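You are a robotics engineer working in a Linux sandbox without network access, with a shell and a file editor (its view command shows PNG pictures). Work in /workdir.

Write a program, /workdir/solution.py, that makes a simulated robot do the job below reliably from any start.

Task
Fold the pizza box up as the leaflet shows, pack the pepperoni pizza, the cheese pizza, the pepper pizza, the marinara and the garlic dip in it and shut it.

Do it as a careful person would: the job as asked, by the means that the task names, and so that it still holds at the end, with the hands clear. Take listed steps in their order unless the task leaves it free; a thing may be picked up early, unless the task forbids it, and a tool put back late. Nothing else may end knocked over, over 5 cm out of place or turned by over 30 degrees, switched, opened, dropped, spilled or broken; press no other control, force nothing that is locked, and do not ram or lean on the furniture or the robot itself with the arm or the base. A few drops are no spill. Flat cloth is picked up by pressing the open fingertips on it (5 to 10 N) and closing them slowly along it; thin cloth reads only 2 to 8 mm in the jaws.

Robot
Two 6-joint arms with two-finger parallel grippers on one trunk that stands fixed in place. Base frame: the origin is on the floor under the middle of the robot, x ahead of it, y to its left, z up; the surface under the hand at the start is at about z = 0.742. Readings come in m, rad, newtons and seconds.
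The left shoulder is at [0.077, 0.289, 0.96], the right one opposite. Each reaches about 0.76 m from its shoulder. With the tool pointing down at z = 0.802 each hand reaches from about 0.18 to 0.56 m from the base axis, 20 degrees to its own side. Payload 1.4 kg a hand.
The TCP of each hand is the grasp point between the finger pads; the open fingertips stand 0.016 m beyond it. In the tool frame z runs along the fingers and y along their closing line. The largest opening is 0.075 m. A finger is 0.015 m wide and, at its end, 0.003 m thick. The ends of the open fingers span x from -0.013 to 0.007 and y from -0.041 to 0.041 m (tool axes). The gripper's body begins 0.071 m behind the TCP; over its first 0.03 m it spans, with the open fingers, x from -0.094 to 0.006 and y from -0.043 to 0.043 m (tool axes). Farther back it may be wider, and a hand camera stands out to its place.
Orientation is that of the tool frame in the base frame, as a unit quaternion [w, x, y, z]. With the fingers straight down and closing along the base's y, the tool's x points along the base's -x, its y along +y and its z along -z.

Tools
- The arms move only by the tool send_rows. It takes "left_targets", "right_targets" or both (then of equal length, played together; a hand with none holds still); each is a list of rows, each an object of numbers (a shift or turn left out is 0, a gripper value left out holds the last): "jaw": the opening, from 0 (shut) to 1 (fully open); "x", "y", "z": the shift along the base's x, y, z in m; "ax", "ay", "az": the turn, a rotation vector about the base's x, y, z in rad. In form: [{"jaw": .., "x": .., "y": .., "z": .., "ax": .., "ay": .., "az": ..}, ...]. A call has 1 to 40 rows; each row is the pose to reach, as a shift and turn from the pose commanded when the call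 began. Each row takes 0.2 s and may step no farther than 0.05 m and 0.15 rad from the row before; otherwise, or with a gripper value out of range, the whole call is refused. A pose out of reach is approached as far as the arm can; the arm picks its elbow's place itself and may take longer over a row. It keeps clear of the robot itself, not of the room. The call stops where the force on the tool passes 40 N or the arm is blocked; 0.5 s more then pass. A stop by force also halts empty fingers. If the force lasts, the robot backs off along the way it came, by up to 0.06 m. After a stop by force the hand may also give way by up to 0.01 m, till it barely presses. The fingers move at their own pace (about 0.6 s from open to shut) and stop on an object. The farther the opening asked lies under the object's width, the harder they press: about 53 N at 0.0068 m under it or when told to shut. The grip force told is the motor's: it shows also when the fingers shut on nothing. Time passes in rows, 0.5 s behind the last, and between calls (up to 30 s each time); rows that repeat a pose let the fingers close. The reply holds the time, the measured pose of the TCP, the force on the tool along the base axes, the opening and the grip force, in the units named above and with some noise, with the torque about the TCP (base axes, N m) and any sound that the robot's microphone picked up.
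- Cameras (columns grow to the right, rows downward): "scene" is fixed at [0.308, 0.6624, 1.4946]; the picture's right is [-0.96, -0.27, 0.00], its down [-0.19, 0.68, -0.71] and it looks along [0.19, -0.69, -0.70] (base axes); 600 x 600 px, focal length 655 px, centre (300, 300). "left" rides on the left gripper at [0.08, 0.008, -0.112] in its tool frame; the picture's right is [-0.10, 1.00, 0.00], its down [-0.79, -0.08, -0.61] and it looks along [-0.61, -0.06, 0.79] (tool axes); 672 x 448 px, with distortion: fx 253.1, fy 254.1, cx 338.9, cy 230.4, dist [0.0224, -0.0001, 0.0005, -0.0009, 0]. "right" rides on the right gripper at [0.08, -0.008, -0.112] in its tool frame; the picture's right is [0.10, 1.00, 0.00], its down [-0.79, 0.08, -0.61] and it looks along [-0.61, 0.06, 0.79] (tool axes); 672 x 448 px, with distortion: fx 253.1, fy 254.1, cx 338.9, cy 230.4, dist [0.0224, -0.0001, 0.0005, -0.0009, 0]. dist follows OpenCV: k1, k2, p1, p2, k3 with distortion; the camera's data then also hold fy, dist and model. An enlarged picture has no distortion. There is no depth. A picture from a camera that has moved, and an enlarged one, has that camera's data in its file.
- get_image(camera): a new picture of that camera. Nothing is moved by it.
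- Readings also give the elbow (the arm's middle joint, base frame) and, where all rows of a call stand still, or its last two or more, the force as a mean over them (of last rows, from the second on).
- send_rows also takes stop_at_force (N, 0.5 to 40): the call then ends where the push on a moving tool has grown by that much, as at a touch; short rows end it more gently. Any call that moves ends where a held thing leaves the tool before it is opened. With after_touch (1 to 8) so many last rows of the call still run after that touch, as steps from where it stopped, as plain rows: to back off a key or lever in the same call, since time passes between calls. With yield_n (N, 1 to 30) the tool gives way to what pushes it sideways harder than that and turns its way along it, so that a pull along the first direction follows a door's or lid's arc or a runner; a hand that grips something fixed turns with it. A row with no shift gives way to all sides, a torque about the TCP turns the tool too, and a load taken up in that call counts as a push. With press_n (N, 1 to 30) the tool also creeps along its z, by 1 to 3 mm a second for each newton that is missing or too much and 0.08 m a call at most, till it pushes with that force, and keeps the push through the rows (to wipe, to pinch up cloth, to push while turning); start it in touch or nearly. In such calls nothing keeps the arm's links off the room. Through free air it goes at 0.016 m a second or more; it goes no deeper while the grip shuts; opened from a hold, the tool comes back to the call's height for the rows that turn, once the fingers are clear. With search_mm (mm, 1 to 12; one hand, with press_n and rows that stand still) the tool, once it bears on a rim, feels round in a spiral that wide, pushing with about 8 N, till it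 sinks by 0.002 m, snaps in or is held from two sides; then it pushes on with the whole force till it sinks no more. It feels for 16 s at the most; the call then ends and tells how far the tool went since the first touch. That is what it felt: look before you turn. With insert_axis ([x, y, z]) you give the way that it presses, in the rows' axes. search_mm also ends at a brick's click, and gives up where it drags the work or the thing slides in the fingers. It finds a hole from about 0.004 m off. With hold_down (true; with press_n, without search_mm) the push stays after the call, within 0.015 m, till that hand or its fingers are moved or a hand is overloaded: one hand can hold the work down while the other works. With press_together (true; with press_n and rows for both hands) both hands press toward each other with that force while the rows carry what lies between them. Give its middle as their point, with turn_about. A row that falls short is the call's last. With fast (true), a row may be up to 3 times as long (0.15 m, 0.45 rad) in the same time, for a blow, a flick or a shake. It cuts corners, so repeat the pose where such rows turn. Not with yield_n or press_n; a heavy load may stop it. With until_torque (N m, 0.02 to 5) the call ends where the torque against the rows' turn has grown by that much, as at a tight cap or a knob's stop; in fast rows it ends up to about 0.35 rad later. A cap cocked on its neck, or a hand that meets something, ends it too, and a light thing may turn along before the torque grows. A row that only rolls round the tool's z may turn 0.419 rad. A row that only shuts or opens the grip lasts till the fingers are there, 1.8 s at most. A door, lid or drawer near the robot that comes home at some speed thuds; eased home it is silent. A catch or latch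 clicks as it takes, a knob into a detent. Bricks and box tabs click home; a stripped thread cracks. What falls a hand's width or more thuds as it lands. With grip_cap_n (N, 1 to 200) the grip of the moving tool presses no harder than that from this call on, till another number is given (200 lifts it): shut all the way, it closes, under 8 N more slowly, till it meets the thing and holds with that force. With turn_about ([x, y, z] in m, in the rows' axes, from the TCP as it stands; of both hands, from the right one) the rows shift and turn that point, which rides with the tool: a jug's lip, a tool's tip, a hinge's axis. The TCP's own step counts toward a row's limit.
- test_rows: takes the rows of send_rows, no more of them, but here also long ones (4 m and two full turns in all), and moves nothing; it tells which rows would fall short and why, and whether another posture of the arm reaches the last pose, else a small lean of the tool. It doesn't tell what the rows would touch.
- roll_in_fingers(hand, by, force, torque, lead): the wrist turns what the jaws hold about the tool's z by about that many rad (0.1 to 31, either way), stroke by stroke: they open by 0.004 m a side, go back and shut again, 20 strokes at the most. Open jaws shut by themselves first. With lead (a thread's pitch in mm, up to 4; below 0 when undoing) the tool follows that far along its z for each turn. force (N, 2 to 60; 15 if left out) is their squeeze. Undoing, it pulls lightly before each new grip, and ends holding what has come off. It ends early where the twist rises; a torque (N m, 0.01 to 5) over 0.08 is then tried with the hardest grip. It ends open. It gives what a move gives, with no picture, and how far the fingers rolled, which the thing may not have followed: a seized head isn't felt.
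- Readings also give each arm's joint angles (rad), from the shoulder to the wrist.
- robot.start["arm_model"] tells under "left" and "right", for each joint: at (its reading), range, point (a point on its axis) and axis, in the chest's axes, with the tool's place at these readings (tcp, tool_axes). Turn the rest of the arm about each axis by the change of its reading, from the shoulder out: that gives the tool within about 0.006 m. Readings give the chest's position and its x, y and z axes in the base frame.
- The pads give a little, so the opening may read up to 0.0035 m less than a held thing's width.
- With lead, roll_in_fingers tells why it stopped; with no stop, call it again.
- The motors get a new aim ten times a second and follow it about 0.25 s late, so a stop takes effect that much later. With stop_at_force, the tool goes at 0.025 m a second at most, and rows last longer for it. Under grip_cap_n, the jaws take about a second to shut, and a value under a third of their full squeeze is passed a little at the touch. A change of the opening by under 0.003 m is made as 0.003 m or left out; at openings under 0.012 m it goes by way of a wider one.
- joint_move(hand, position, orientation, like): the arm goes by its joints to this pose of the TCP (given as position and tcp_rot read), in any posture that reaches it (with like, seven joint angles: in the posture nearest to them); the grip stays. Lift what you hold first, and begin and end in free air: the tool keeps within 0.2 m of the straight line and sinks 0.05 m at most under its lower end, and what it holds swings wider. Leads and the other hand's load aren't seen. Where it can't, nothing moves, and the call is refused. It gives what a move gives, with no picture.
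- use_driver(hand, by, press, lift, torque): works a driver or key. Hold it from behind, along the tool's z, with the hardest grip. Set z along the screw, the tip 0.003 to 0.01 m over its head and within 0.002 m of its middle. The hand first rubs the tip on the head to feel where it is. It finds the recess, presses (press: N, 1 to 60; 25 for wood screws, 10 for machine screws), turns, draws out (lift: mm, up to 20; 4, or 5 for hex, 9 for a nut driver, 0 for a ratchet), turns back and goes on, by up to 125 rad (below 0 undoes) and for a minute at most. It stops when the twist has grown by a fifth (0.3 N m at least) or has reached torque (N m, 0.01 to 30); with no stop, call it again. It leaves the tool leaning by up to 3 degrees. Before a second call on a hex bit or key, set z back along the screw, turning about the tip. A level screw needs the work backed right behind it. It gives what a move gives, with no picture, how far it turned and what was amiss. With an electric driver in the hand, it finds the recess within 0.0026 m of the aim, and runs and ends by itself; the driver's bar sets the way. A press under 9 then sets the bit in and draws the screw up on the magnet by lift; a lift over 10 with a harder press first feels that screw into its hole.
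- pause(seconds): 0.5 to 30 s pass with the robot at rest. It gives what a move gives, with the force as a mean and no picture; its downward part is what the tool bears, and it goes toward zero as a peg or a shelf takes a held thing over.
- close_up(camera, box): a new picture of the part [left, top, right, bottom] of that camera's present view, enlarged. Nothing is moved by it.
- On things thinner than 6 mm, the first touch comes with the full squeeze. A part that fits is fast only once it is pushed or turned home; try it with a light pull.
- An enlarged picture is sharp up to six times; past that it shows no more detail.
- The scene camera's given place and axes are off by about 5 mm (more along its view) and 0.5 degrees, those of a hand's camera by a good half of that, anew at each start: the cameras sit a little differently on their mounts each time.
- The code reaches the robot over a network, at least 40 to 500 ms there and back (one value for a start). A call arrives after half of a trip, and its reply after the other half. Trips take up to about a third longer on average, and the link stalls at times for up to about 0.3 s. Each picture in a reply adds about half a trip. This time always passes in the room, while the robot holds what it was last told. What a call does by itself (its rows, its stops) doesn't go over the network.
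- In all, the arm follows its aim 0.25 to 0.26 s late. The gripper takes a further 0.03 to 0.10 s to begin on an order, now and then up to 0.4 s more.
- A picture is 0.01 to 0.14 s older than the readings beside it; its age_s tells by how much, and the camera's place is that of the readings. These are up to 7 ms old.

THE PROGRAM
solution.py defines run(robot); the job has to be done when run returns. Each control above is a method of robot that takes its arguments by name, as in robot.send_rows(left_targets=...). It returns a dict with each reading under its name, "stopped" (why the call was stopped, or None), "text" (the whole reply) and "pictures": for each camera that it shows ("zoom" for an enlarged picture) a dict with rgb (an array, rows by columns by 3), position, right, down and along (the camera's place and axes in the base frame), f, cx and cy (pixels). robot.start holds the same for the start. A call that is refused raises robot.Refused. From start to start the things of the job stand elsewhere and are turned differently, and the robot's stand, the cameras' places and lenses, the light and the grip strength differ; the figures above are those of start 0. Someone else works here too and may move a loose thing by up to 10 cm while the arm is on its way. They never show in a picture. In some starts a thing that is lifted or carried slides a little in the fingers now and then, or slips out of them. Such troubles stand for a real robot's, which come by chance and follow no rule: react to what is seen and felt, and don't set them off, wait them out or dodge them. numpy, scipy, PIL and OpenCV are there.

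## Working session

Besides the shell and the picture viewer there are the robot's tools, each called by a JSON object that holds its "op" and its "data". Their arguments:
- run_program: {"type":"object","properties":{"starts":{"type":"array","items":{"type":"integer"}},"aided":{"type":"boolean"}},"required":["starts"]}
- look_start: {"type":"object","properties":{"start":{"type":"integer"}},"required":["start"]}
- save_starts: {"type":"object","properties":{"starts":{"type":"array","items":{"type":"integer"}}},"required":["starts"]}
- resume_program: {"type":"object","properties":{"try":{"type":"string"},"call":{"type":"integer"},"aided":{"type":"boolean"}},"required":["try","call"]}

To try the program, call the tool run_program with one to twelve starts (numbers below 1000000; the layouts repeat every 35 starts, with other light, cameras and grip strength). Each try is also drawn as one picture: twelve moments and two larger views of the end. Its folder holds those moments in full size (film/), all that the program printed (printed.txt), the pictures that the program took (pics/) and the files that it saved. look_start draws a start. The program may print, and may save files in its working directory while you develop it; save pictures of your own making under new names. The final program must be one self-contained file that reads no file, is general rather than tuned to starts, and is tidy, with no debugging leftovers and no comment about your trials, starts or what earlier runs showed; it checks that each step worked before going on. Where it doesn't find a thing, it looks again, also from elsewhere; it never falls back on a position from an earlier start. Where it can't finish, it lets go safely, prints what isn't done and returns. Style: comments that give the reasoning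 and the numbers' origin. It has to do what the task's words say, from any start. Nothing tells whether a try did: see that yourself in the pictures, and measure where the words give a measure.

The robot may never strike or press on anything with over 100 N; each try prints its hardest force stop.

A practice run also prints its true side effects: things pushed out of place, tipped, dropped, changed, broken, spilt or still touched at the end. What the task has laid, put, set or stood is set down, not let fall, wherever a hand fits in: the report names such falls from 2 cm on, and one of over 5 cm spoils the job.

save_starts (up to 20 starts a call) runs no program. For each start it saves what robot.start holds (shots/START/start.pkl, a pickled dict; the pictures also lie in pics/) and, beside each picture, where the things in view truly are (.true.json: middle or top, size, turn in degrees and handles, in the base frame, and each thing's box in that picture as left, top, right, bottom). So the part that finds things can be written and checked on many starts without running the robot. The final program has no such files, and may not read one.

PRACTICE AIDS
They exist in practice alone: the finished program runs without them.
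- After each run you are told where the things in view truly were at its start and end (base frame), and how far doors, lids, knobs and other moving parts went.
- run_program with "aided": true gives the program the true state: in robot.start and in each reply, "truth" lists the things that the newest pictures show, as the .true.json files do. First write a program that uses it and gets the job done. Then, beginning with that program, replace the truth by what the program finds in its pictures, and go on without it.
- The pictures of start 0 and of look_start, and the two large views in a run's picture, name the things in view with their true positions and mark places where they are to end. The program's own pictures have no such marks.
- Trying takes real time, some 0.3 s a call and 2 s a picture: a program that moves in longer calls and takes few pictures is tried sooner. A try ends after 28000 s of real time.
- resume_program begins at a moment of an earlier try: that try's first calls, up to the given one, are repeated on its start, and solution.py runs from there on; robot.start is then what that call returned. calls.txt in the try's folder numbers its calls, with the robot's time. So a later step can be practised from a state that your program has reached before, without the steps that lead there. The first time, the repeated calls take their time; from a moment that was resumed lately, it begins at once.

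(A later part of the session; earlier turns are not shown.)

```bash
cd /workdir && ls && wc -l src/*.py exp.py && cat exp.py && cat mk dry last
```

```text
dry
exp.py
last
lib0.py
m.pkl
mk
pics
runs
shots
solution.py
src
start0
tools
v
   79 src/01_geom.py
  119 src/02_box.py
   62 src/03_arm.py
   82 src/04_solids.py
   75 src/05_view.py
  303 src/06_belief.py
   46 src/07_find.py
  379 src/08_motion.py
  147 src/09_fold.py
  134 src/10_front.py
   80 src/dev.py
    9 exp.py
 1515 total
@guarded
def run(robot):
    cell=begin(robot,'/workdir/m.pkl');b=cell.belief
    roll_front(cell);mark(cell,'front')
    slide_box(cell,270);mark(cell,'near')
    for side in HANDS: fold_flap(cell,side+' flap',155,(0,-15,15),{})
    mark(cell,'wings')
    fold_flap(cell,'lip',152,(0,-25,25,-50,50),{})
    mark(cell,'lip')
#!/bin/bash
# mk exp.py : builds a development solution.py
cd /workdir; cat src/[0-9]*.py src/dev.py ${1:-exp.py} > solution.py; python3 -c "import ast;ast.parse(open('solution.py').read())"
#!/bin/bash
# dry : runs exp.py offline from m.pkl
cd /workdir; python3 -c "
exec(open('tools/off.py').read())
guarded=lambda f:f
begin=lambda r,f=None:resumed(f)
exec(open('exp.py').read());run(None)" 2>&1 | grep -v '^    [a-z~^]\|^  File\|^      '
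#!/bin/bash
# last [cols scale glob...] : prints the newest run's log and makes v/m.png
cd /workdir; d=$(ls -dt runs/* | head -1); echo $d; grep -v "^out of reach" $d/log.txt | cut -c1-200 | head -${N:-70}; grep -c "^out of reach" $d/log.txt; cat $d/printed.txt; rm -f v/m.png
if [ -n "$1" ]; then c=$1; s=$2; shift 2; python3 tools/mont.py v/m.png $c $s $(for g in "$@"; do ls $d/$g; done); fi
```

```bash
cd /workdir && cat src/01_geom.py src/02_box.py src/03_arm.py src/04_solids.py
```

```text
import itertools
import re
from collections import namedtuple
from functools import partial

import cv2
import numpy as np
from scipy.ndimage import map_coordinates
from scipy.spatial import ConvexHull, cKDTree
from scipy.spatial.transform import Rotation

# Lengths are in millimetres and angles in degrees throughout, except for joint angles and
# rotation vectors (rad). Poses are 4 x 4 matrices. Only the calls to the robot use metres.

HANDS = ("left", "right")


def turn(vector):
    return Rotation.from_rotvec(vector).as_matrix()


def rotvec(matrix):
    return Rotation.from_matrix(matrix).as_rotvec()


def rx(degrees):
    return turn([np.radians(degrees), 0, 0])


def ry(degrees):
    return turn([0, np.radians(degrees), 0])


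def rz(degrees):
    return turn([0, 0, np.radians(degrees)])


def sin(degrees):
    return np.sin(np.radians(degrees))


def cos(degrees):
    return np.cos(np.radians(degrees))


def unit(vector):
    vector = np.asarray(vector, float)
    return vector / np.maximum(np.linalg.norm(vector, axis=-1, keepdims=True), 1e-9)


def pose(position=(0, 0, 0), rotation=np.eye(3)):
    matrix = np.eye(4)
    matrix[:3, :3], matrix[:3, 3] = rotation, position
    return matrix


def inverse(matrix):
    return pose(-matrix[:3, 3] @ matrix[:3, :3], matrix[:3, :3].T)


def apply(matrix, points):
    return np.asarray(points, float) @ matrix[:3, :3].T + matrix[:3, 3]


def about(point, vector):
    """The turn by a rotation vector about an axis through a point."""
    rotation = turn(vector)
    return pose(point - rotation @ point, rotation)


def between(first, last, share):
    swing = rotvec(last[:3, :3] @ first[:3, :3].T)
    return pose(first[:3, 3] + share * (last[:3, 3] - first[:3, 3]), turn(share * swing) @ first[:3, :3])


def read_pose(reading, hand):
    w, x, y, z = reading[hand + "_tcp_rot"]
    return pose(1000 * np.array(reading[hand + "_position"]), Rotation.from_quat([x, y, z, w]).as_matrix())


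# ---------------------------------------------------------------------------------------------
# The box. Its frame lies in the middle of the base, half way through the card, with x toward
# the lid and y to the left. The outlines are those of the flat blank, measured from above.
# ---------------------------------------------------------------------------------------------

CARD = 3.0
HALF_X, HALF_Y = 76.5, 91.5    # the creases round the base
WALL = 49.5                    # from a wall's crease to its upper edge
EAR_X = 73.5                   # the ears' creases


def mirrored(half):
    return half + [(x, -y) for x, y in reversed(half)]


def blank_panels():
    """name: (parent, a point of the crease, the crease's axis, convex outline)."""
    panels = {
        "base": (None, (0, 0), (0, 0), mirrored([(76.5, 91.5), (-76.5, 91.5)])),
        "front": ("base", (-76.5, 0), (0, 1), mirrored([(-76.5, 93.2), (-125.8, 93.2)])),
        "top": ("front", (-125.8, 0), (0, 1), mirrored([(-125.8, 89), (-132.5, 89)])),
        "inner": ("top", (-132.5, 0), (0, 1), mirrored([(-132.5, 89), (-179.3, 86)])),
        "back": ("base", (76.5, 0), (0, -1), mirrored([(126, 92), (76.5, 92)])),
        "lid": ("back", (126, 0), (0, -1), mirrored([(270, 88), (126, 88)])),
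        "lip": ("lid", (270, 0), (0, -1), mirrored([(313, 70.5), (270, 83.3)])),
    }
    for side, s in (("left", 1), ("right", -1)):
        ear = [(73.5, 95.3), (132, 95.3), (132, 129.2), (112, 139.2), (73.5, 139.2)]
        flap = [(134, 88), (136, 96.5), (141, 104), (149.5, 111.7), (163, 120.6), (179, 128.7),
                (248.5, 128.7), (265.5, 88)]
        panels[side] = ("base", (0, s * 91.5), (s, 0),
                        [(75, s * 91.5), (75, s * 141.2), (-75, s * 141.2), (-75, s * 91.5)])
        panels[side + " back ear"] = (side, (73.5, 0), (0, -1), [(x, s * y) for x, y in ear])
        panels[side + " front ear"] = (side, (-73.5, 0), (0, 1), [(-x, s * y) for x, y in ear])
        panels[side + " flap"] = ("lid", (0, s * 86.7), (s, 0), [(x, s * y) for x, y in flap])
    return panels


PANELS = blank_panels()
CREASES = [name for name in PANELS if name != "base"]


def panel_poses(angles):
    """For each panel, the motion that takes it from the flat blank to the folded box."""
    poses = {"base": np.eye(4)}
    for name in CREASES:
        parent, point, axis, _ = PANELS[name]
        poses[name] = poses[parent] @ about(np.r_[point, 0.0], np.radians(angles[name]) * np.r_[axis, 0.0])
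    return poses


def sides_of(outline):
    """Start, end and outward normal of each side of a convex outline."""
    start = np.array(outline, float)
    end = np.roll(start, -1, 0)
    normal = unit((end - start)[:, ::-1] * [1, -1])
    normal *= np.sign(np.sum(normal * (start - start.mean(0)), 1))[:, None]
    return start, end, normal


PANEL_SIDES = {name: sides_of(panel[3]) for name, panel in PANELS.items()}


def outside(name, points):
    """How far points of the blank's plane lie outside a panel (below 0 inside it)."""
    start, _, normal = PANEL_SIDES[name]
    return (points[..., :2] @ normal.T - np.sum(start * normal, 1)).max(-1)


def cut_edges(spacing=4.0):
    """Points along the blank's cut edges: their panel, place and outward normal."""
    found = []
    for name in PANELS:
        sides = list(zip(*PANEL_SIDES[name]))
        for s in (1, -1):
            if name == "base":
                start, end, normal = sides_of([(-72, s * 32), (-67.3, s * 32), (-67.3, s * 69), (-72, s * 69)])
                sides += zip(start, end, -normal)
        for start, end, normal in sides:
            count = max(1, int(np.linalg.norm(end - start) / spacing))
            for share in (np.arange(count) + 0.5) / count:
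                point = start + share * (end - start)
                if any(outside(other, point + 0.5 * normal) < 0 for other in PANELS if other != name):
                    continue
                if name == "inner" and normal[0] < -0.9 and 33 < abs(point[1]) < 68:
                    point = point + 3 * normal    # the two tabs
                found.append((list(PANELS).index(name), np.r_[point, 0], np.r_[normal, 0]))
    return [np.array(column) for column in zip(*found)]


EDGE_PANEL, EDGE_POINT, EDGE_NORMAL = cut_edges()


def carries(crease, panel):
    return panel is not None and (panel == crease or carries(crease, PANELS[panel][0]))


CARRIES = np.array([[carries(crease, panel) for panel in PANELS] for crease in PANELS])

def carried_edges(*creases):
    """Which edge points move with any of these creases."""
    return CARRIES[[list(PANELS).index(name) for name in creases]].any(0)[EDGE_PANEL]


def crease_frame(name, along=0.0):
    """A frame of the flat blank on a crease, by its panel's middle: x along it, y into the panel."""
    _, point, axis, outline = PANELS[name]
    x = np.r_[axis, 0.0]
    ends = np.array(outline) @ axis
    return pose(np.r_[point, 0] + x * (along + (ends.min() + ends.max()) / 2), np.c_[x, np.cross((0, 0, 1), x), (0, 0, 1)])


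def width_of(name):
    """From a panel's crease to its far edge."""
    outline = np.array(PANELS[name][3])
    return apply(inverse(crease_frame(name)), np.c_[outline, np.zeros(len(outline))])[:, 1].max()


# ---------------------------------------------------------------------------------------------
# The arms: a turning base, three parallel hinges, and two wrist joints whose axes meet.
# ---------------------------------------------------------------------------------------------

TIP = np.array([1.0, 0.0, 16.0])    # the middle of the fingertips' ends, in the tool frame


class Chain:
    """One arm's kinematics, from the robot's own description."""

    def __init__(self, start, hand):
        model = start["arm_model"][hand]
        real = [i for i, axis in enumerate(model["axis"]) if any(axis)]
        chest = pose(1000 * np.array(start["chest position"]), np.array(start["chest axes"]).T)
        self.limits = np.array(model["range"])[real]
        self.points = apply(chest, 1000 * np.array(model["point"])[real])
        self.axes = unit(np.array(model["axis"])[real] @ chest[:3, :3].T)
        self.tool = chest @ pose(1000 * np.array(model["tcp"]), turn(rotvec(np.array(model["tool_axes"]).T)))
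        # With all joints at zero the arm stands straight up and its axes lie along the base's.
        self.tool, self.points, axes = self.forward(-np.array(model["at"])[real])
        self.axes, self.tool[:3, :3] = axes.round(), self.tool[:3, :3].round()
        self.wrist = apply(inverse(self.tool), [self.points[5, 0], self.points[0, 1], self.points[5, 2]])

    def forward(self, joints):
        """The tool's pose, and a point and the direction of each joint's axis."""
        moved, points, axes = np.eye(4), [], []
        for point, axis, rotation in zip(self.points, self.axes, turn(self.axes * joints[:, None])):
            points.append(apply(moved, point))
            axes.append(moved[:3, :3] @ axis)
            moved = moved @ pose(point - rotation @ point, rotation)
        return moved @ self.tool, np.array(points), np.array(axes)

    def solve(self, tool):
        """Joint angles for a tool pose, elbow up. Beyond its reach the elbow comes out bent backward."""
        wrist = apply(tool, self.wrist) - self.points[0]
        bearing = np.arctan2(wrist[1], wrist[0])
        rotation = turn([0, 0, -bearing]) @ tool[:3, :3] @ self.tool[:3, :3].T
        pointing = rotation @ self.tool[:3, 2]
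        pitch = np.arctan2(pointing[0], pointing[2]) % (2 * np.pi)
        swing = np.arccos(np.clip(pointing @ self.tool[:3, 2], -1, 1))
        rest = turn(-swing * self.axes[4]) @ turn([0, -pitch, 0]) @ rotation
        # In the arm's plane, as complex numbers: the real part is up, the imaginary part outward.
        places = (self.points - self.points[0]) @ [1j, 0, 1]
        upper, fore = places[2] - places[1], places[3] - places[2]
        goal = wrist[2] + 1j * np.hypot(*wrist[:2]) - (places[5] - places[3]) * np.exp(1j * pitch) - places[1]
        stretch = (abs(goal) ** 2 - abs(upper) ** 2 - abs(fore) ** 2) / (2 * abs(upper * fore))
        elbow = (np.arccos(max(stretch, -1)) if stretch < 1 else -np.arccosh(stretch)) - np.angle(fore / upper)
        shoulder = np.angle(goal / (upper + fore * np.exp(1j * elbow)))
        return np.array([bearing * self.axes[0, 2], shoulder, elbow, pitch - shoulder - elbow, swing,
                         np.arctan2(rest[0, 2], rest[0, 0])])

    def within(self, joints):
        low, high = self.limits.T + [[0.01], [-0.01]]
        low[2] = np.radians(20)
        return np.clip(joints, low, high)

    def room(self, joints):
        """Degrees left before a joint's end, or before the elbow is straight (at 14 degrees)."""
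        return min(np.degrees(min((joints - self.limits[:, 0]).min(), (self.limits[:, 1] - joints).min())),
                   (np.degrees(joints[2]) - 14) / 3)



# ---------------------------------------------------------------------------------------------
# Convex solids, to tell what a camera can see and what a hand would meet.
# ---------------------------------------------------------------------------------------------

def solid(corners):
    """The planes (n, d) of the corners' hull: n . x + d < 0 inside."""
    return np.unique(ConvexHull(corners).equations.round(5), axis=0)


def lofted(*layers):
    """Corners in the tool frame, from layers (height over the fingertips, x from, to, y from, to)."""
    return np.array([(x, y, TIP[2] - h) for h, x0, x1, y0, y1 in layers for x in (x0, x1) for y in (y0, y1)])


# The gripper as measured in pictures from the side. A finger is a triangular plate: its edge on
# the camera's side is straight, the other slants at 45 degrees.
FINGER_PARTS = [lofted((0, -4.5, 6.5, 0, 2.2), (28, -32, 7, 0, 6.8)),
                lofted((28, -32, 7, 0, 6.8), (55, -62, 7, 1, 18.5)),
                lofted((55, -62, 7, 1, 18.5), (66, -94, 7, 2, 23.5), (83, -94, 7, 2, 23.5))]
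HAND_PARTS = [lofted((77, -94, 7, -43, 43), (105, -94, 7, -43, 43)),
              lofted((105, -72, -16, -28, 28), (210, -72, -16, -28, 28)),
              lofted((133, -16, 75, -12, 12), (143, -16, 75, -12, 12)),
              lofted((123, 72, 100, -20, 20), (153, 72, 100, -20, 20))]
FINGER_SOLIDS = {s: [solid(part * [1, s, 1]) for part in FINGER_PARTS] for s in (1, -1)}
HAND_SOLIDS = [solid(part) for part in HAND_PARTS]
PANEL_SOLIDS = [solid([(x, y, z) for x, y in panel[3] for z in (-CARD / 2, CARD / 2)]) for panel in PANELS.values()]


def wireframe(parts, spacing=14):
    """Points along the edges of eight-cornered parts."""
    return np.unique(np.vstack([np.linspace(part[i], part[i | bit], 2 + int(np.linalg.norm(part[i] - part[i | bit]) / spacing))
                                for part in parts for i in range(8) for bit in (1, 2, 4)]).round(2), axis=0)


FINGER_POINTS, HAND_POINTS = wireframe(FINGER_PARTS), wireframe(HAND_PARTS, 25)


def hand_points(gap):
    finger = FINGER_POINTS + (0, gap / 2, 0)
    return np.r_[finger, finger * (1, -1, 1), HAND_POINTS]


def block(low, high):
    return np.c_[np.r_[np.eye(3), -np.eye(3)], np.r_[-np.asarray(high, float), low]]


def hand_solids(tool, gap, with_camera=True):
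    """(pose, planes) of a gripper's parts."""
    parts = [(tool @ pose((0, s * gap / 2, 0)), planes) for s in (1, -1) for planes in FINGER_SOLIDS[s]]
    return parts + [(tool, planes) for planes in HAND_SOLIDS[:4 if with_camera else 2]]


def link_solids(points, axes):
    """(pose, planes) of square beams round an arm's links and its wrist motor."""
    wrist = points[5] + axes[5] * ((points[4] - points[5]) @ axes[5])
    parts = []
    for first, last, across in ((points[1], points[2], axes[1]), (points[2], points[3], axes[1]),
                                (points[3], wrist, axes[1]), (wrist, wrist + 60 * unit(points[4] - wrist), axes[1])):
        along = unit(last - first)
        frame = pose(first, np.c_[along, across, np.cross(along, across)])
        parts.append((frame, block((-40, -42, -42), (np.linalg.norm(last - first) + 40, 42, 42))))
    return parts


def hides(frame, planes, eye, points, margin):
    """Which of the lines from the eye to the points pass through a solid grown by a margin."""
    normals = planes[:, :3] @ frame[:3, :3].T
    gap = (eye - frame[:3, 3]) @ normals.T + planes[:, 3] - margin
    rate = (points - eye) @ normals.T
    crossing = -gap / np.where(np.abs(rate) < 1e-9, 1e-9, rate)
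    enter = np.where(rate <= -1e-9, crossing, 0).max(1, initial=0)
    leave = np.where(rate > -1e-9, crossing, 1).min(1, initial=1)
    return enter < leave

def distance_to(solids):
    """A function that tells how near any of its points comes to any of the (pose, planes)."""
    planes = np.vstack([planes @ inverse(frame) for frame, planes in solids])
    firsts = np.cumsum([0] + [len(planes) for _, planes in solids[:-1]])
    return lambda points: np.maximum.reduceat(points @ planes[:, :3].T + planes[:, 3], firsts, axis=1).min()
```

```bash
cd /workdir && cat src/05_view.py src/06_belief.py src/07_find.py
```

```text
# ---------------------------------------------------------------------------------------------
# Pictures.
# ---------------------------------------------------------------------------------------------

class View:
    """A picture with its lens, its stated pose and its edges."""

    NORMAL_WEIGHT = 20.0    # a radian between two edges counts as so many pixels

    def __init__(self, camera, picture):
        self.camera = camera
        self.rgb = np.asarray(picture["rgb"])
        self.size = np.array(self.rgb.shape[1::-1])
        self.focal = np.array([picture["f"], picture.get("fy", picture["f"])])
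        self.centre = np.array([picture["cx"], picture["cy"]]) - 0.5
        self.distortion = picture.get("dist", [0] * 5)
        axes = np.c_[picture["right"], picture["down"], picture["along"]]
        self.stated = pose(1000 * np.array(picture["position"]), turn(rotvec(axes)))
        self.find_edges()

    def project(self, points):
        """Pixels of points in the camera's frame."""
        flat = points[..., :2] / np.maximum(points[..., 2:], 1)
        radius2 = np.minimum(np.sum(flat ** 2, -1, keepdims=True), 4)
        k1, k2, p1, p2, _ = self.distortion
        skew = np.array([p2, p1])
        bent = flat * (1 + k1 * radius2 + k2 * radius2 ** 2 + 2 * (flat @ skew)[..., None]) + radius2 * skew
        return bent * self.focal + self.centre

    def within(self, pixels, margin=3):
        return np.all((pixels > margin) & (pixels < self.size - 1 - margin), -1)

    def find_edges(self):
        """Edges with normals that point off the card.

        The darkest colour channel, less the excess of green, is high on white card and low on
        the table, on the card's brown cut faces and on anything coloured.
        """
        image = cv2.GaussianBlur(self.rgb.astype(np.float32), (0, 0), 0.8)
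        green = np.maximum(image[..., 1] - (image[..., 0] + image[..., 2]) / 2, 0)
        white = np.log(np.maximum(image.min(2) - green, 0) + 60)
        gx, gy = cv2.Sobel(white, -1, 1, 0) / 8, cv2.Sobel(white, -1, 0, 1) / 8
        rows, columns = np.nonzero(cv2.Canny(np.int16(gx * 1e4), np.int16(gy * 1e4), 120, 240, L2gradient=True))
        normals = -unit(np.c_[gx[rows, columns], gy[rows, columns]])
        pixels = np.c_[columns, rows].astype(float)
        before, peak, after = (map_coordinates(np.hypot(gx, gy), (pixels + k * normals).T[::-1], order=1,
                                               mode="nearest") for k in (-1, 0, 1))
        offset = 0.5 * (before - after) / np.minimum(before - 2 * peak + after, -1e-6)
        edges = np.c_[pixels + normals * np.clip(offset, -0.7, 0.7)[:, None], self.NORMAL_WEIGHT * normals]
        # Shading on card stays under this slope. Stronger edges are filed a second time, far from the rest.
        strong = edges[peak > 0.06]
        self.tree = cKDTree(np.r_[np.c_[edges, np.zeros(len(edges))], np.c_[strong, np.full(len(strong), 1000)]])

    def nearest(self, pixels, normals, strong, reach):
        """Distance across to the nearest edge of like direction and strength, and whether one is in reach."""
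        kind = np.broadcast_to(np.c_[self.NORMAL_WEIGHT * normals, 1000 * strong], (*pixels.shape[:-1], 3))
        distance, index = self.tree.query(np.concatenate([pixels, kind], -1), distance_upper_bound=reach)
        found = np.isfinite(distance)
        across = np.sum((self.tree.data[np.where(found, index, 0), :2] - pixels) * normals, -1)
        return np.where(found, across, 0), found

    def fingertip(self, guess):
        """The top of the dark finger that rises to about this pixel, or None."""
        half, zoom = 22, 4
        patch = cv2.getRectSubPix(self.rgb.max(2), (2 * half + 1, 2 * half + 1), tuple(map(float, guess)))
        patch = cv2.resize(patch, None, fx=zoom, fy=zoom, interpolation=cv2.INTER_CUBIC)
        dark, light = np.percentile(patch[-zoom * 3:], 10), np.percentile(patch[:zoom * half], 40)
        _, labels = cv2.connectedComponents(np.uint8(patch < (dark + light) / 2))
        rows, columns = np.nonzero(labels == labels[-1, np.argmin(patch[-1])])
        if light < dark + 40 or rows.min() < zoom:
            return None
        top = np.array([columns[rows < rows.min() + 1.5 * zoom].mean() + 0.5, rows.min()])
        return guess + top / zoom - 0.5 - half


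# ---------------------------------------------------------------------------------------------
# One Kalman filter for the box's pose, its crease angles, and the errors of arms and cameras.
# The box itself is the calibration target: every picture of it also tells where that hand is.
# ---------------------------------------------------------------------------------------------

def small_motion(values):
    """The pose for a shift (mm) and a rotation vector (degrees)."""
    return pose(values[:3], turn(np.radians(values[3:])))


def twists(frame):
    """(velocity at the origin, spin) for a mm along, and a degree about, each axis of a frame."""
    axes = frame[:3, :3].T
    return np.r_[np.c_[axes, np.zeros((3, 3))], hinge_twists(frame[:3, 3], axes)]


def hinge_twists(points, axes):
    return np.radians(np.c_[np.cross(points, axes), axes])


class Belief:
    # Standard deviations (mm, degrees) before anything has been seen, after the robot's data.
    # "play" is what the model leaves out; it is drawn anew for each picture.
    ARM_SPREAD = {"joints": [1.2, 1.2, 1.2, 3, 2, 2], "foot": [8, 4, 3, 0.8, 0.8, 0.1],
                  "mount": [3, 3, 3, 0.3, 0.3, 0.3], "play": [0.5, 0.5, 0.5, 0.2, 0.2, 0.2]}
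    WRIST_SAG = 0.0075    # degrees that the wrist's hinge gives per mm of the hand's overhang

    def __init__(self, start, chains):
        self.chains, self.reading = chains, start
        spread = {"box": [15, 15, 8, 0.01, 0.01, 3], "scene": [5, 5, 10, 0.5, 0.5, 0.5]}
        spread.update({name: [0.01] for name in CREASES})
        spread.update({(hand, name): values for hand in HANDS for name, values in self.ARM_SPREAD.items()})
        ends = np.cumsum([len(values) for values in spread.values()])
        self.part = {name: np.arange(end - len(values), end) for (name, values), end in zip(spread.items(), ends)}
        self.state = np.zeros(ends[-1])
        self.covariance = np.diag(np.concatenate(list(spread.values())) ** 2.0)

    def __getitem__(self, name):
        values = self.state[self.part[name]]
        return values if len(values) > 1 else values[0]

    def spread(self, name):
        return np.sqrt(self.covariance[self.part[name], self.part[name]]).squeeze()

    def loosen(self, name, spread):
        self.covariance[self.part[name], self.part[name]] += np.square(spread)

    def assume(self, name, value, spread):
        """Forget what was known about a part of the state."""
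        self.state[self.part[name]] = value
        self.covariance[self.part[name]] = self.covariance[:, self.part[name]] = 0
        self.loosen(name, spread)

    def vague(self):
        return [name for name in CREASES if self.spread(name) > 8]

    def box_may_slide(self, distance):
        self.loosen("box", [distance, distance, 0, 0, 0, distance / 2])

    @property
    def box(self):
        x, y, z, roll, pitch, yaw = self["box"]
        return pose((x, y, z), turn(np.radians([roll, pitch, 0])) @ rz(yaw))

    @property
    def angles(self):
        return {name: self[name] for name in CREASES}

    def panels(self, changes):
        """Each panel's pose, were some crease angles or the box's pose different."""
        box = changes.get("box", self.box)
        return {name: box @ frame for name, frame in panel_poses({**self.angles, **changes}).items()}

    def joints(self, hand):
        return self.chains[hand].solve(read_pose(self.reading, hand))    # finer than their own readings

    def gap(self, hand):
        return 1000 * self.reading[hand + "_finger_gap"]

    def offsets(self, hand, joints):
        """By how much the joints truly stand beyond their readings."""
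        offsets = self[hand, "joints"]
        offsets[3] += self.WRIST_SAG * (74 + 56 * np.sin(joints[4])) * np.sin(joints[1:4].sum())
        return np.radians(offsets)

    def foot(self, hand):
        """The motion that takes an arm's base from its stated pose to its true one."""
        point = self.chains[hand].points[0]
        return pose(point) @ small_motion(self[hand, "foot"]) @ pose(-point)

    def tool_at(self, hand, joints):
        """The tool's true pose at these joint readings."""
        return self.foot(hand) @ self.chains[hand].forward(joints + self.offsets(hand, joints))[0]

    def joints_for(self, hand, tool):
        joints = self.chains[hand].solve(inverse(self.foot(hand)) @ tool)
        return joints - self.offsets(hand, joints - self.offsets(hand, joints))

    def tool(self, hand):
        return self.tool_at(hand, self.joints(hand))

    def camera(self, view):
        """The true pose of a view's camera, and its twist for each entry of the state."""
        slopes, hand = np.zeros((len(self.state), 6)), view.camera
        if hand == "scene":
            slopes[self.part["scene"]] = twists(view.stated)
            return view.stated @ small_motion(self["scene"]), slopes
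        tool = self.tool(hand) @ small_motion(self[hand, "play"])
        camera = tool @ self.mount(view)
        _, points, axes = self.chains[hand].forward(self.joints(hand))
        for name, rows in (("joints", hinge_twists(points, axes)), ("foot", twists(pose(points[0]))),
                           ("mount", twists(camera)), ("play", twists(tool))):
            slopes[self.part[hand, name]] = rows
        return camera, slopes

    def mount(self, view):
        return inverse(read_pose(self.reading, view.camera)) @ view.stated @ small_motion(self[view.camera, "mount"])

    def measure(self, slopes, errors, spread):
        gain = self.covariance @ slopes.T @ np.linalg.inv(slopes @ self.covariance @ slopes.T
                                                          + spread ** 2 * np.eye(len(errors)))
        self.state = self.state + gain @ errors
        self.covariance = self.covariance - gain @ slopes @ self.covariance

    def see_fingertips(self, view):
        """Find a hand camera's mount from its own fingertips. Tells whether they were seen."""
        apex = self.gap(view.camera) / 2 + 1.7    # half a fingertip's thickness outside the gap
        tips = apply(inverse(self.mount(view)), [(6, apex, 15.5), (6, -apex, 15.5)])
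        expected = view.project(tips)
        seen = [view.fingertip(pixel) for pixel in expected]
        if any(pixel is None for pixel in seen):
            return False
        slopes, errors = np.zeros((4, len(self.state))), (seen - expected).ravel()
        slopes[:, self.part[view.camera, "mount"]] = np.transpose(
            [(view.project(apply(small_motion(-0.1 * step), tips)) - expected).ravel() / 0.1 for step in np.eye(6)])
        if errors @ np.linalg.solve(slopes @ self.covariance @ slopes.T + 0.25 * np.eye(4), errors) > 20:
            return False
        self.measure(slopes, errors, 0.5)
        return True

    def arm_solids(self, hand, joints=None):
        joints = self.joints(hand) if joints is None else joints
        links = link_solids(*self.chains[hand].forward(joints)[1:])
        return hand_solids(self.tool_at(hand, joints), self.gap(hand)) + links

    def robot_solids(self, camera):
        """The parts of the robot that may hide things from a camera."""
        solids = [(np.eye(4), block((-200, -400, 745), (145, 400, 865)))]
        for hand in HANDS:
            solids += hand_solids(self.tool(hand), self.gap(hand), False) if hand == camera else self.arm_solids(hand)
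        return solids

    def outline(self, view, index, solids=None):
        """These points of the cut edges as a view should show them; with solids, only the visible ones."""
        camera, slopes = self.camera(view)
        eye, to_camera = camera[:3, 3], inverse(camera)
        frames = np.array(list(self.panels({}).values()))
        frame = frames[EDGE_PANEL[index]]
        points = np.einsum("nij,nj->ni", frame[:, :3, :3], EDGE_POINT[index]) + frame[:, :3, 3]
        outward = np.einsum("nij,nj->ni", frame[:, :3, :3], EDGE_NORMAL[index])
        facing = np.sum(unit(eye - points) * frame[:, :3, 2], 1)
        face = frame[:, :3, 2] * np.sign(facing)[:, None]
        points = points + face * CARD / 2    # the rim of the face that is turned to the camera
        local = apply(to_camera, points)
        pixels = view.project(local)
        along = view.project(apply(to_camera, points + np.cross(face, outward))) - pixels
        normals = unit(along[:, ::-1] * [-1, 1])
        # Where the brown cut face shows, the edge is strong. Where it doesn't, card before card has no edge.
        cut = np.sum((view.project(apply(to_camera, points - face * CARD)) - pixels) * normals, 1)
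        keep = np.ones(len(index), bool)
        if solids is not None:
            keep = (local[:, 2] > 25) & view.within(pixels)
            ends = points + 0.3 * face + 0.3 * outward
            for blocker, planes in solids:
                keep[keep] = ~hides(blocker, planes, eye, ends[keep], 3)
            bare = (cut < 0.5) & (EDGE_PANEL[index] > 0)    # the table shows through the base's slots
            ends[bare] = 2 * (points + 3 * outward)[bare] - eye
            for blocker, planes in zip(frames, PANEL_SOLIDS):
                keep[keep] = ~hides(blocker, planes, eye, ends[keep], 0)
        return Outline(index[keep], points[keep], local[keep], pixels[keep], normals[keep], cut[keep] > 1.2,
                       np.minimum(np.linalg.norm(along[keep], axis=1), 1), camera, slopes, frames)

    def edge_slopes(self, view, line):
        """Pixels that each edge point moves across its edge, per unit of each entry of the state."""
        gradient = np.transpose([np.sum((view.project(line.local + 0.1 * step) - line.pixels) * line.normals, 1) / 0.1
                                 for step in np.eye(3)]) @ line.camera[:3, :3].T
        wrench = np.c_[gradient, np.cross(line.points, gradient)]
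        slopes = -wrench @ line.slopes.T
        slopes[:, self.part["box"]] = wrench @ twists(pose(self["box"][:3])).T
        for number, (name, (_, point, axis, _)) in enumerate(PANELS.items()):
            if name != "base":
                frame = line.frames[number]
                twist = hinge_twists(apply(frame, [(*point, 0)]), [frame[:3, :3] @ (*axis, 0)])
                slopes[:, self.part[name]] = wrench @ twist.T * CARRIES[number, EDGE_PANEL[line.index]][:, None]
        return slopes

    def support(self, view, line, blur=1.5):
        """For each edge point, from 0 to 1, how well the picture bears it out."""
        across, found = view.nearest(line.pixels, line.normals, line.strong, 2 * blur + 4)
        return found * np.exp(-0.5 * (across / blur) ** 2)

    def evidence(self, view, line, blur=1.5):
        """Edges that are seen count for a pose, those that are missing count against it."""
        return np.sum(line.weights * (self.support(view, line, blur) - 0.3))

    def sweep_crease(self, view, name, solids):
        """Try a crease at all angles, with a mild liking for the expected one, and keep the best."""
        expected, spread, scores = self[name], self.spread(name), {}
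        for angle in range(-39, 150, 3):
            self.state[self.part[name]] = angle
            line = self.outline(view, np.flatnonzero(carried_edges(name)), solids)
            scores[angle] = self.evidence(view, line, 3) - 3 * np.log1p(0.5 * ((angle - expected) / spread) ** 2)
        self.state[self.part[name]] = max(scores, key=scores.get)

    def refine(self, view, edges, prior, stiffness, solids):
        """Draw the state onto the picture's edges, by Gauss-Newton steps that trust ever less."""
        for round_, blur in enumerate((8, 5, 3, 2, 1.5, 1.2, 1.2)):
            line = self.outline(view, edges, solids) if round_ in (0, 3, 5) else self.outline(view, line.index)
            across, found = view.nearest(line.pixels, line.normals, line.strong, 2.5 * blur + 4)
            # Neighbouring points err together, so each counts as if it were 1.5 px off at least.
            weights = line.weights * found / (1 + (across / blur) ** 2) ** 2 / max(blur, 1.5) ** 2
            slopes = self.edge_slopes(view, line)
            information = stiffness + slopes.T @ (slopes * weights[:, None])
            self.state = self.state + np.linalg.solve(
                information, slopes.T @ (weights * across) - stiffness @ (self.state - prior))
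        change = self.state - prior
        score = self.evidence(view, self.outline(view, edges, solids)) - 0.5 * change @ stiffness @ change
        return score, self.state, information

    def fit(self, view, solids):
        """Fit the parts of the box whose shape is known, then seek each vague crease by itself.

        A crease stays vague unless its own edges are plainly seen.
        """
        for hand in HANDS:
            self.assume((hand, "play"), 0, self.ARM_SPREAD["play"])
        prior, stiffness = self.state.copy(), np.linalg.inv(self.covariance)
        vague = self.vague()
        edges = np.flatnonzero(~carried_edges(*vague))
        line = self.outline(view, edges, solids)
        # Edges only draw from nearby, so start from the most promising of many random states too.
        draws = np.random.default_rng(0).standard_normal((600, len(prior))) @ np.linalg.cholesky(self.covariance).T
        for name in vague:
            draws[:, self.part[name]] = 0
        some = slice(None, None, 1 + len(line.index) // 120)
        shifts = draws @ self.edge_slopes(view, line)[some].T
        across, found = view.nearest(line.pixels[some] + shifts[..., None] * line.normals[some], line.normals[some],
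                                     line.strong[some], 12)
        promise = (found * np.exp(-0.5 * (across / 5) ** 2)) @ line.weights[some]
        results = []
        for self.state in [prior, *(prior + draws[np.argsort(-promise)[:3]])]:
            results.append(self.refine(view, edges, prior, stiffness, solids))
        _, self.state, information = max(results, key=lambda result: result[0])
        for name in list(vague):
            others = [other for other in vague if other != name]
            if any(carries(other, name) for other in others):
                continue
            before = self.state.copy()
            self.sweep_crease(view, name, solids)
            _, _, sharper = self.refine(view, np.flatnonzero(~carried_edges(*others)), prior, stiffness, solids)
            own = self.outline(view, np.flatnonzero(carried_edges(name) & ~carried_edges(*others)), solids)
            if own.weights @ (self.support(view, own) - 0.45) > 2:
                vague, information = others, sharper
            else:
                self.state = before
        self.covariance = np.linalg.inv(information)
        self.covariance = (self.covariance + self.covariance.T) / 2

    def see_box(self, view, least=0.75):
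        """Take a picture in if the box can be made to fit it, and tell whether it could.

        The crease of a panel whose edges are missing is doubted and sought anew; failing that,
        the box's place is doubted.
        """
        state, covariance, vague = self.state, self.covariance, self.vague()
        solids, fits = self.robot_solids(view.camera), []
        for slide, share in ((0, least), (12, 0.8)):
            doubted = []
            for _ in range(3):
                self.state, self.covariance = state.copy(), covariance.copy()
                self.box_may_slide(slide)
                for name in CREASES:    # bent creases creep a little
                    self.loosen(name, 10 if name in doubted else 0.7 * (abs(self[name]) > 4))
                self.fit(view, solids)
                line = self.outline(view, np.flatnonzero(~carried_edges(*set(vague) & set(self.vague()))), solids)
                due, seen = (np.bincount(EDGE_PANEL[line.index], weights, len(PANELS))
                             for weights in (line.weights, line.weights * self.support(view, line)))
                self.share=seen.sum()/max(due.sum(),1);self.doubted=doubted;tell_fit(self,view)
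                if seen.sum() > max(share * due.sum(), 15):
                    fits.append((seen.sum() - 0.3 * due.sum() - 2 * len(doubted), self.state, self.covariance))
                missing = [name for name, lacking in zip(CREASES, (0.5 * due - seen)[1:]) if lacking > 2]
                if set(missing) <= set(doubted):
                    break
                doubted += missing
            if fits:
                break
        _, self.state, self.covariance = max(fits, key=lambda fit: fit[0], default=(0, state, covariance))
        return bool(fits)


Outline = namedtuple("Outline", "index points local pixels normals strong weights camera slopes frames")


# ---------------------------------------------------------------------------------------------
# Finding things on the table, in pictures redrawn as seen from above.
# ---------------------------------------------------------------------------------------------

def from_above(belief, view, xs, ys, height):
    """A view's colours over a level grid (rows along x), and where the robot doesn't hide them."""
    camera, _ = belief.camera(view)
    points = np.stack([*np.meshgrid(xs, ys, indexing="ij"), np.full((len(xs), len(ys)), height)], -1)
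    local = apply(inverse(camera), points)
    pixels = view.project(local).astype(np.float32)
    coarse = points[::3, ::3]
    hidden = np.zeros(coarse.shape[:2], np.uint8)
    for frame, planes in belief.robot_solids(view.camera):
        hidden |= hides(frame, planes, camera[:3, 3], coarse.reshape(-1, 3), 3).reshape(hidden.shape)
    hidden = np.repeat(np.repeat(hidden, 3, 0), 3, 1)[:len(xs), :len(ys)]
    colours = cv2.remap(view.rgb, pixels, None, cv2.INTER_LINEAR).astype(np.float32)
    return colours, view.within(pixels) & (local[..., 2] > 25) & (hidden == 0)


def find_box(belief, view):
    """Place the box roughly, where its shape as the camera would see it best matches what is white."""
    step, height = 3.0, belief["box"][2]
    xs, ys = np.arange(-150, 1100, step), np.arange(-750, 450, step)
    colours, seen = from_above(belief, view, xs, ys, height)
    green = colours[..., 1] - (colours[..., 0] + colours[..., 2]) / 2
    table = seen & (green > 0.06 * colours[..., 1]) & (colours[..., 1] >= colours[..., 0])
    level = np.median(colours[table].min(1)) if table.any() else 120
    white = seen & ~table & (colours.min(2) > level) & (colours.min(2) > 0.75 * colours.max(2))
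    evidence = np.float32(white) - np.float32(seen & ~white) * np.where(table, 1, 0.3).astype(np.float32)
    eye = belief.camera(view)[0][:3, 3] - belief["box"][:3]
    origin, best = np.array([90, 115]), (-np.inf,)
    for yaw in range(-36, 37, 2):
        shape = np.zeros((215, 210), np.uint8)
        for name, frame in panel_poses(belief.angles).items():
            corners = apply(frame, [(x, y, 0) for x, y in PANELS[name][3]]) @ rz(yaw).T
            corners = (eye + (corners - eye) * eye[2] / (eye[2] - corners[:, 2:]))[:, :2] / step + origin
            cv2.fillConvexPoly(shape, np.int32(corners[:, ::-1].round()), 1)
        # Card inside the outline and none in a band of 2 cm round it.
        template = 2 * np.float32(shape) - cv2.dilate(shape, np.ones((15, 15)))
        _, score, _, (column, row) = cv2.minMaxLoc(cv2.matchTemplate(evidence, template, cv2.TM_CCORR))
        best = max(best, (score, xs[row + origin[0]], ys[column + origin[1]], yaw))
    belief.state[belief.part["box"][[0, 1, 5]]] = best[1:]
    belief.box_may_slide(10)
    belief.see_box(view)
```

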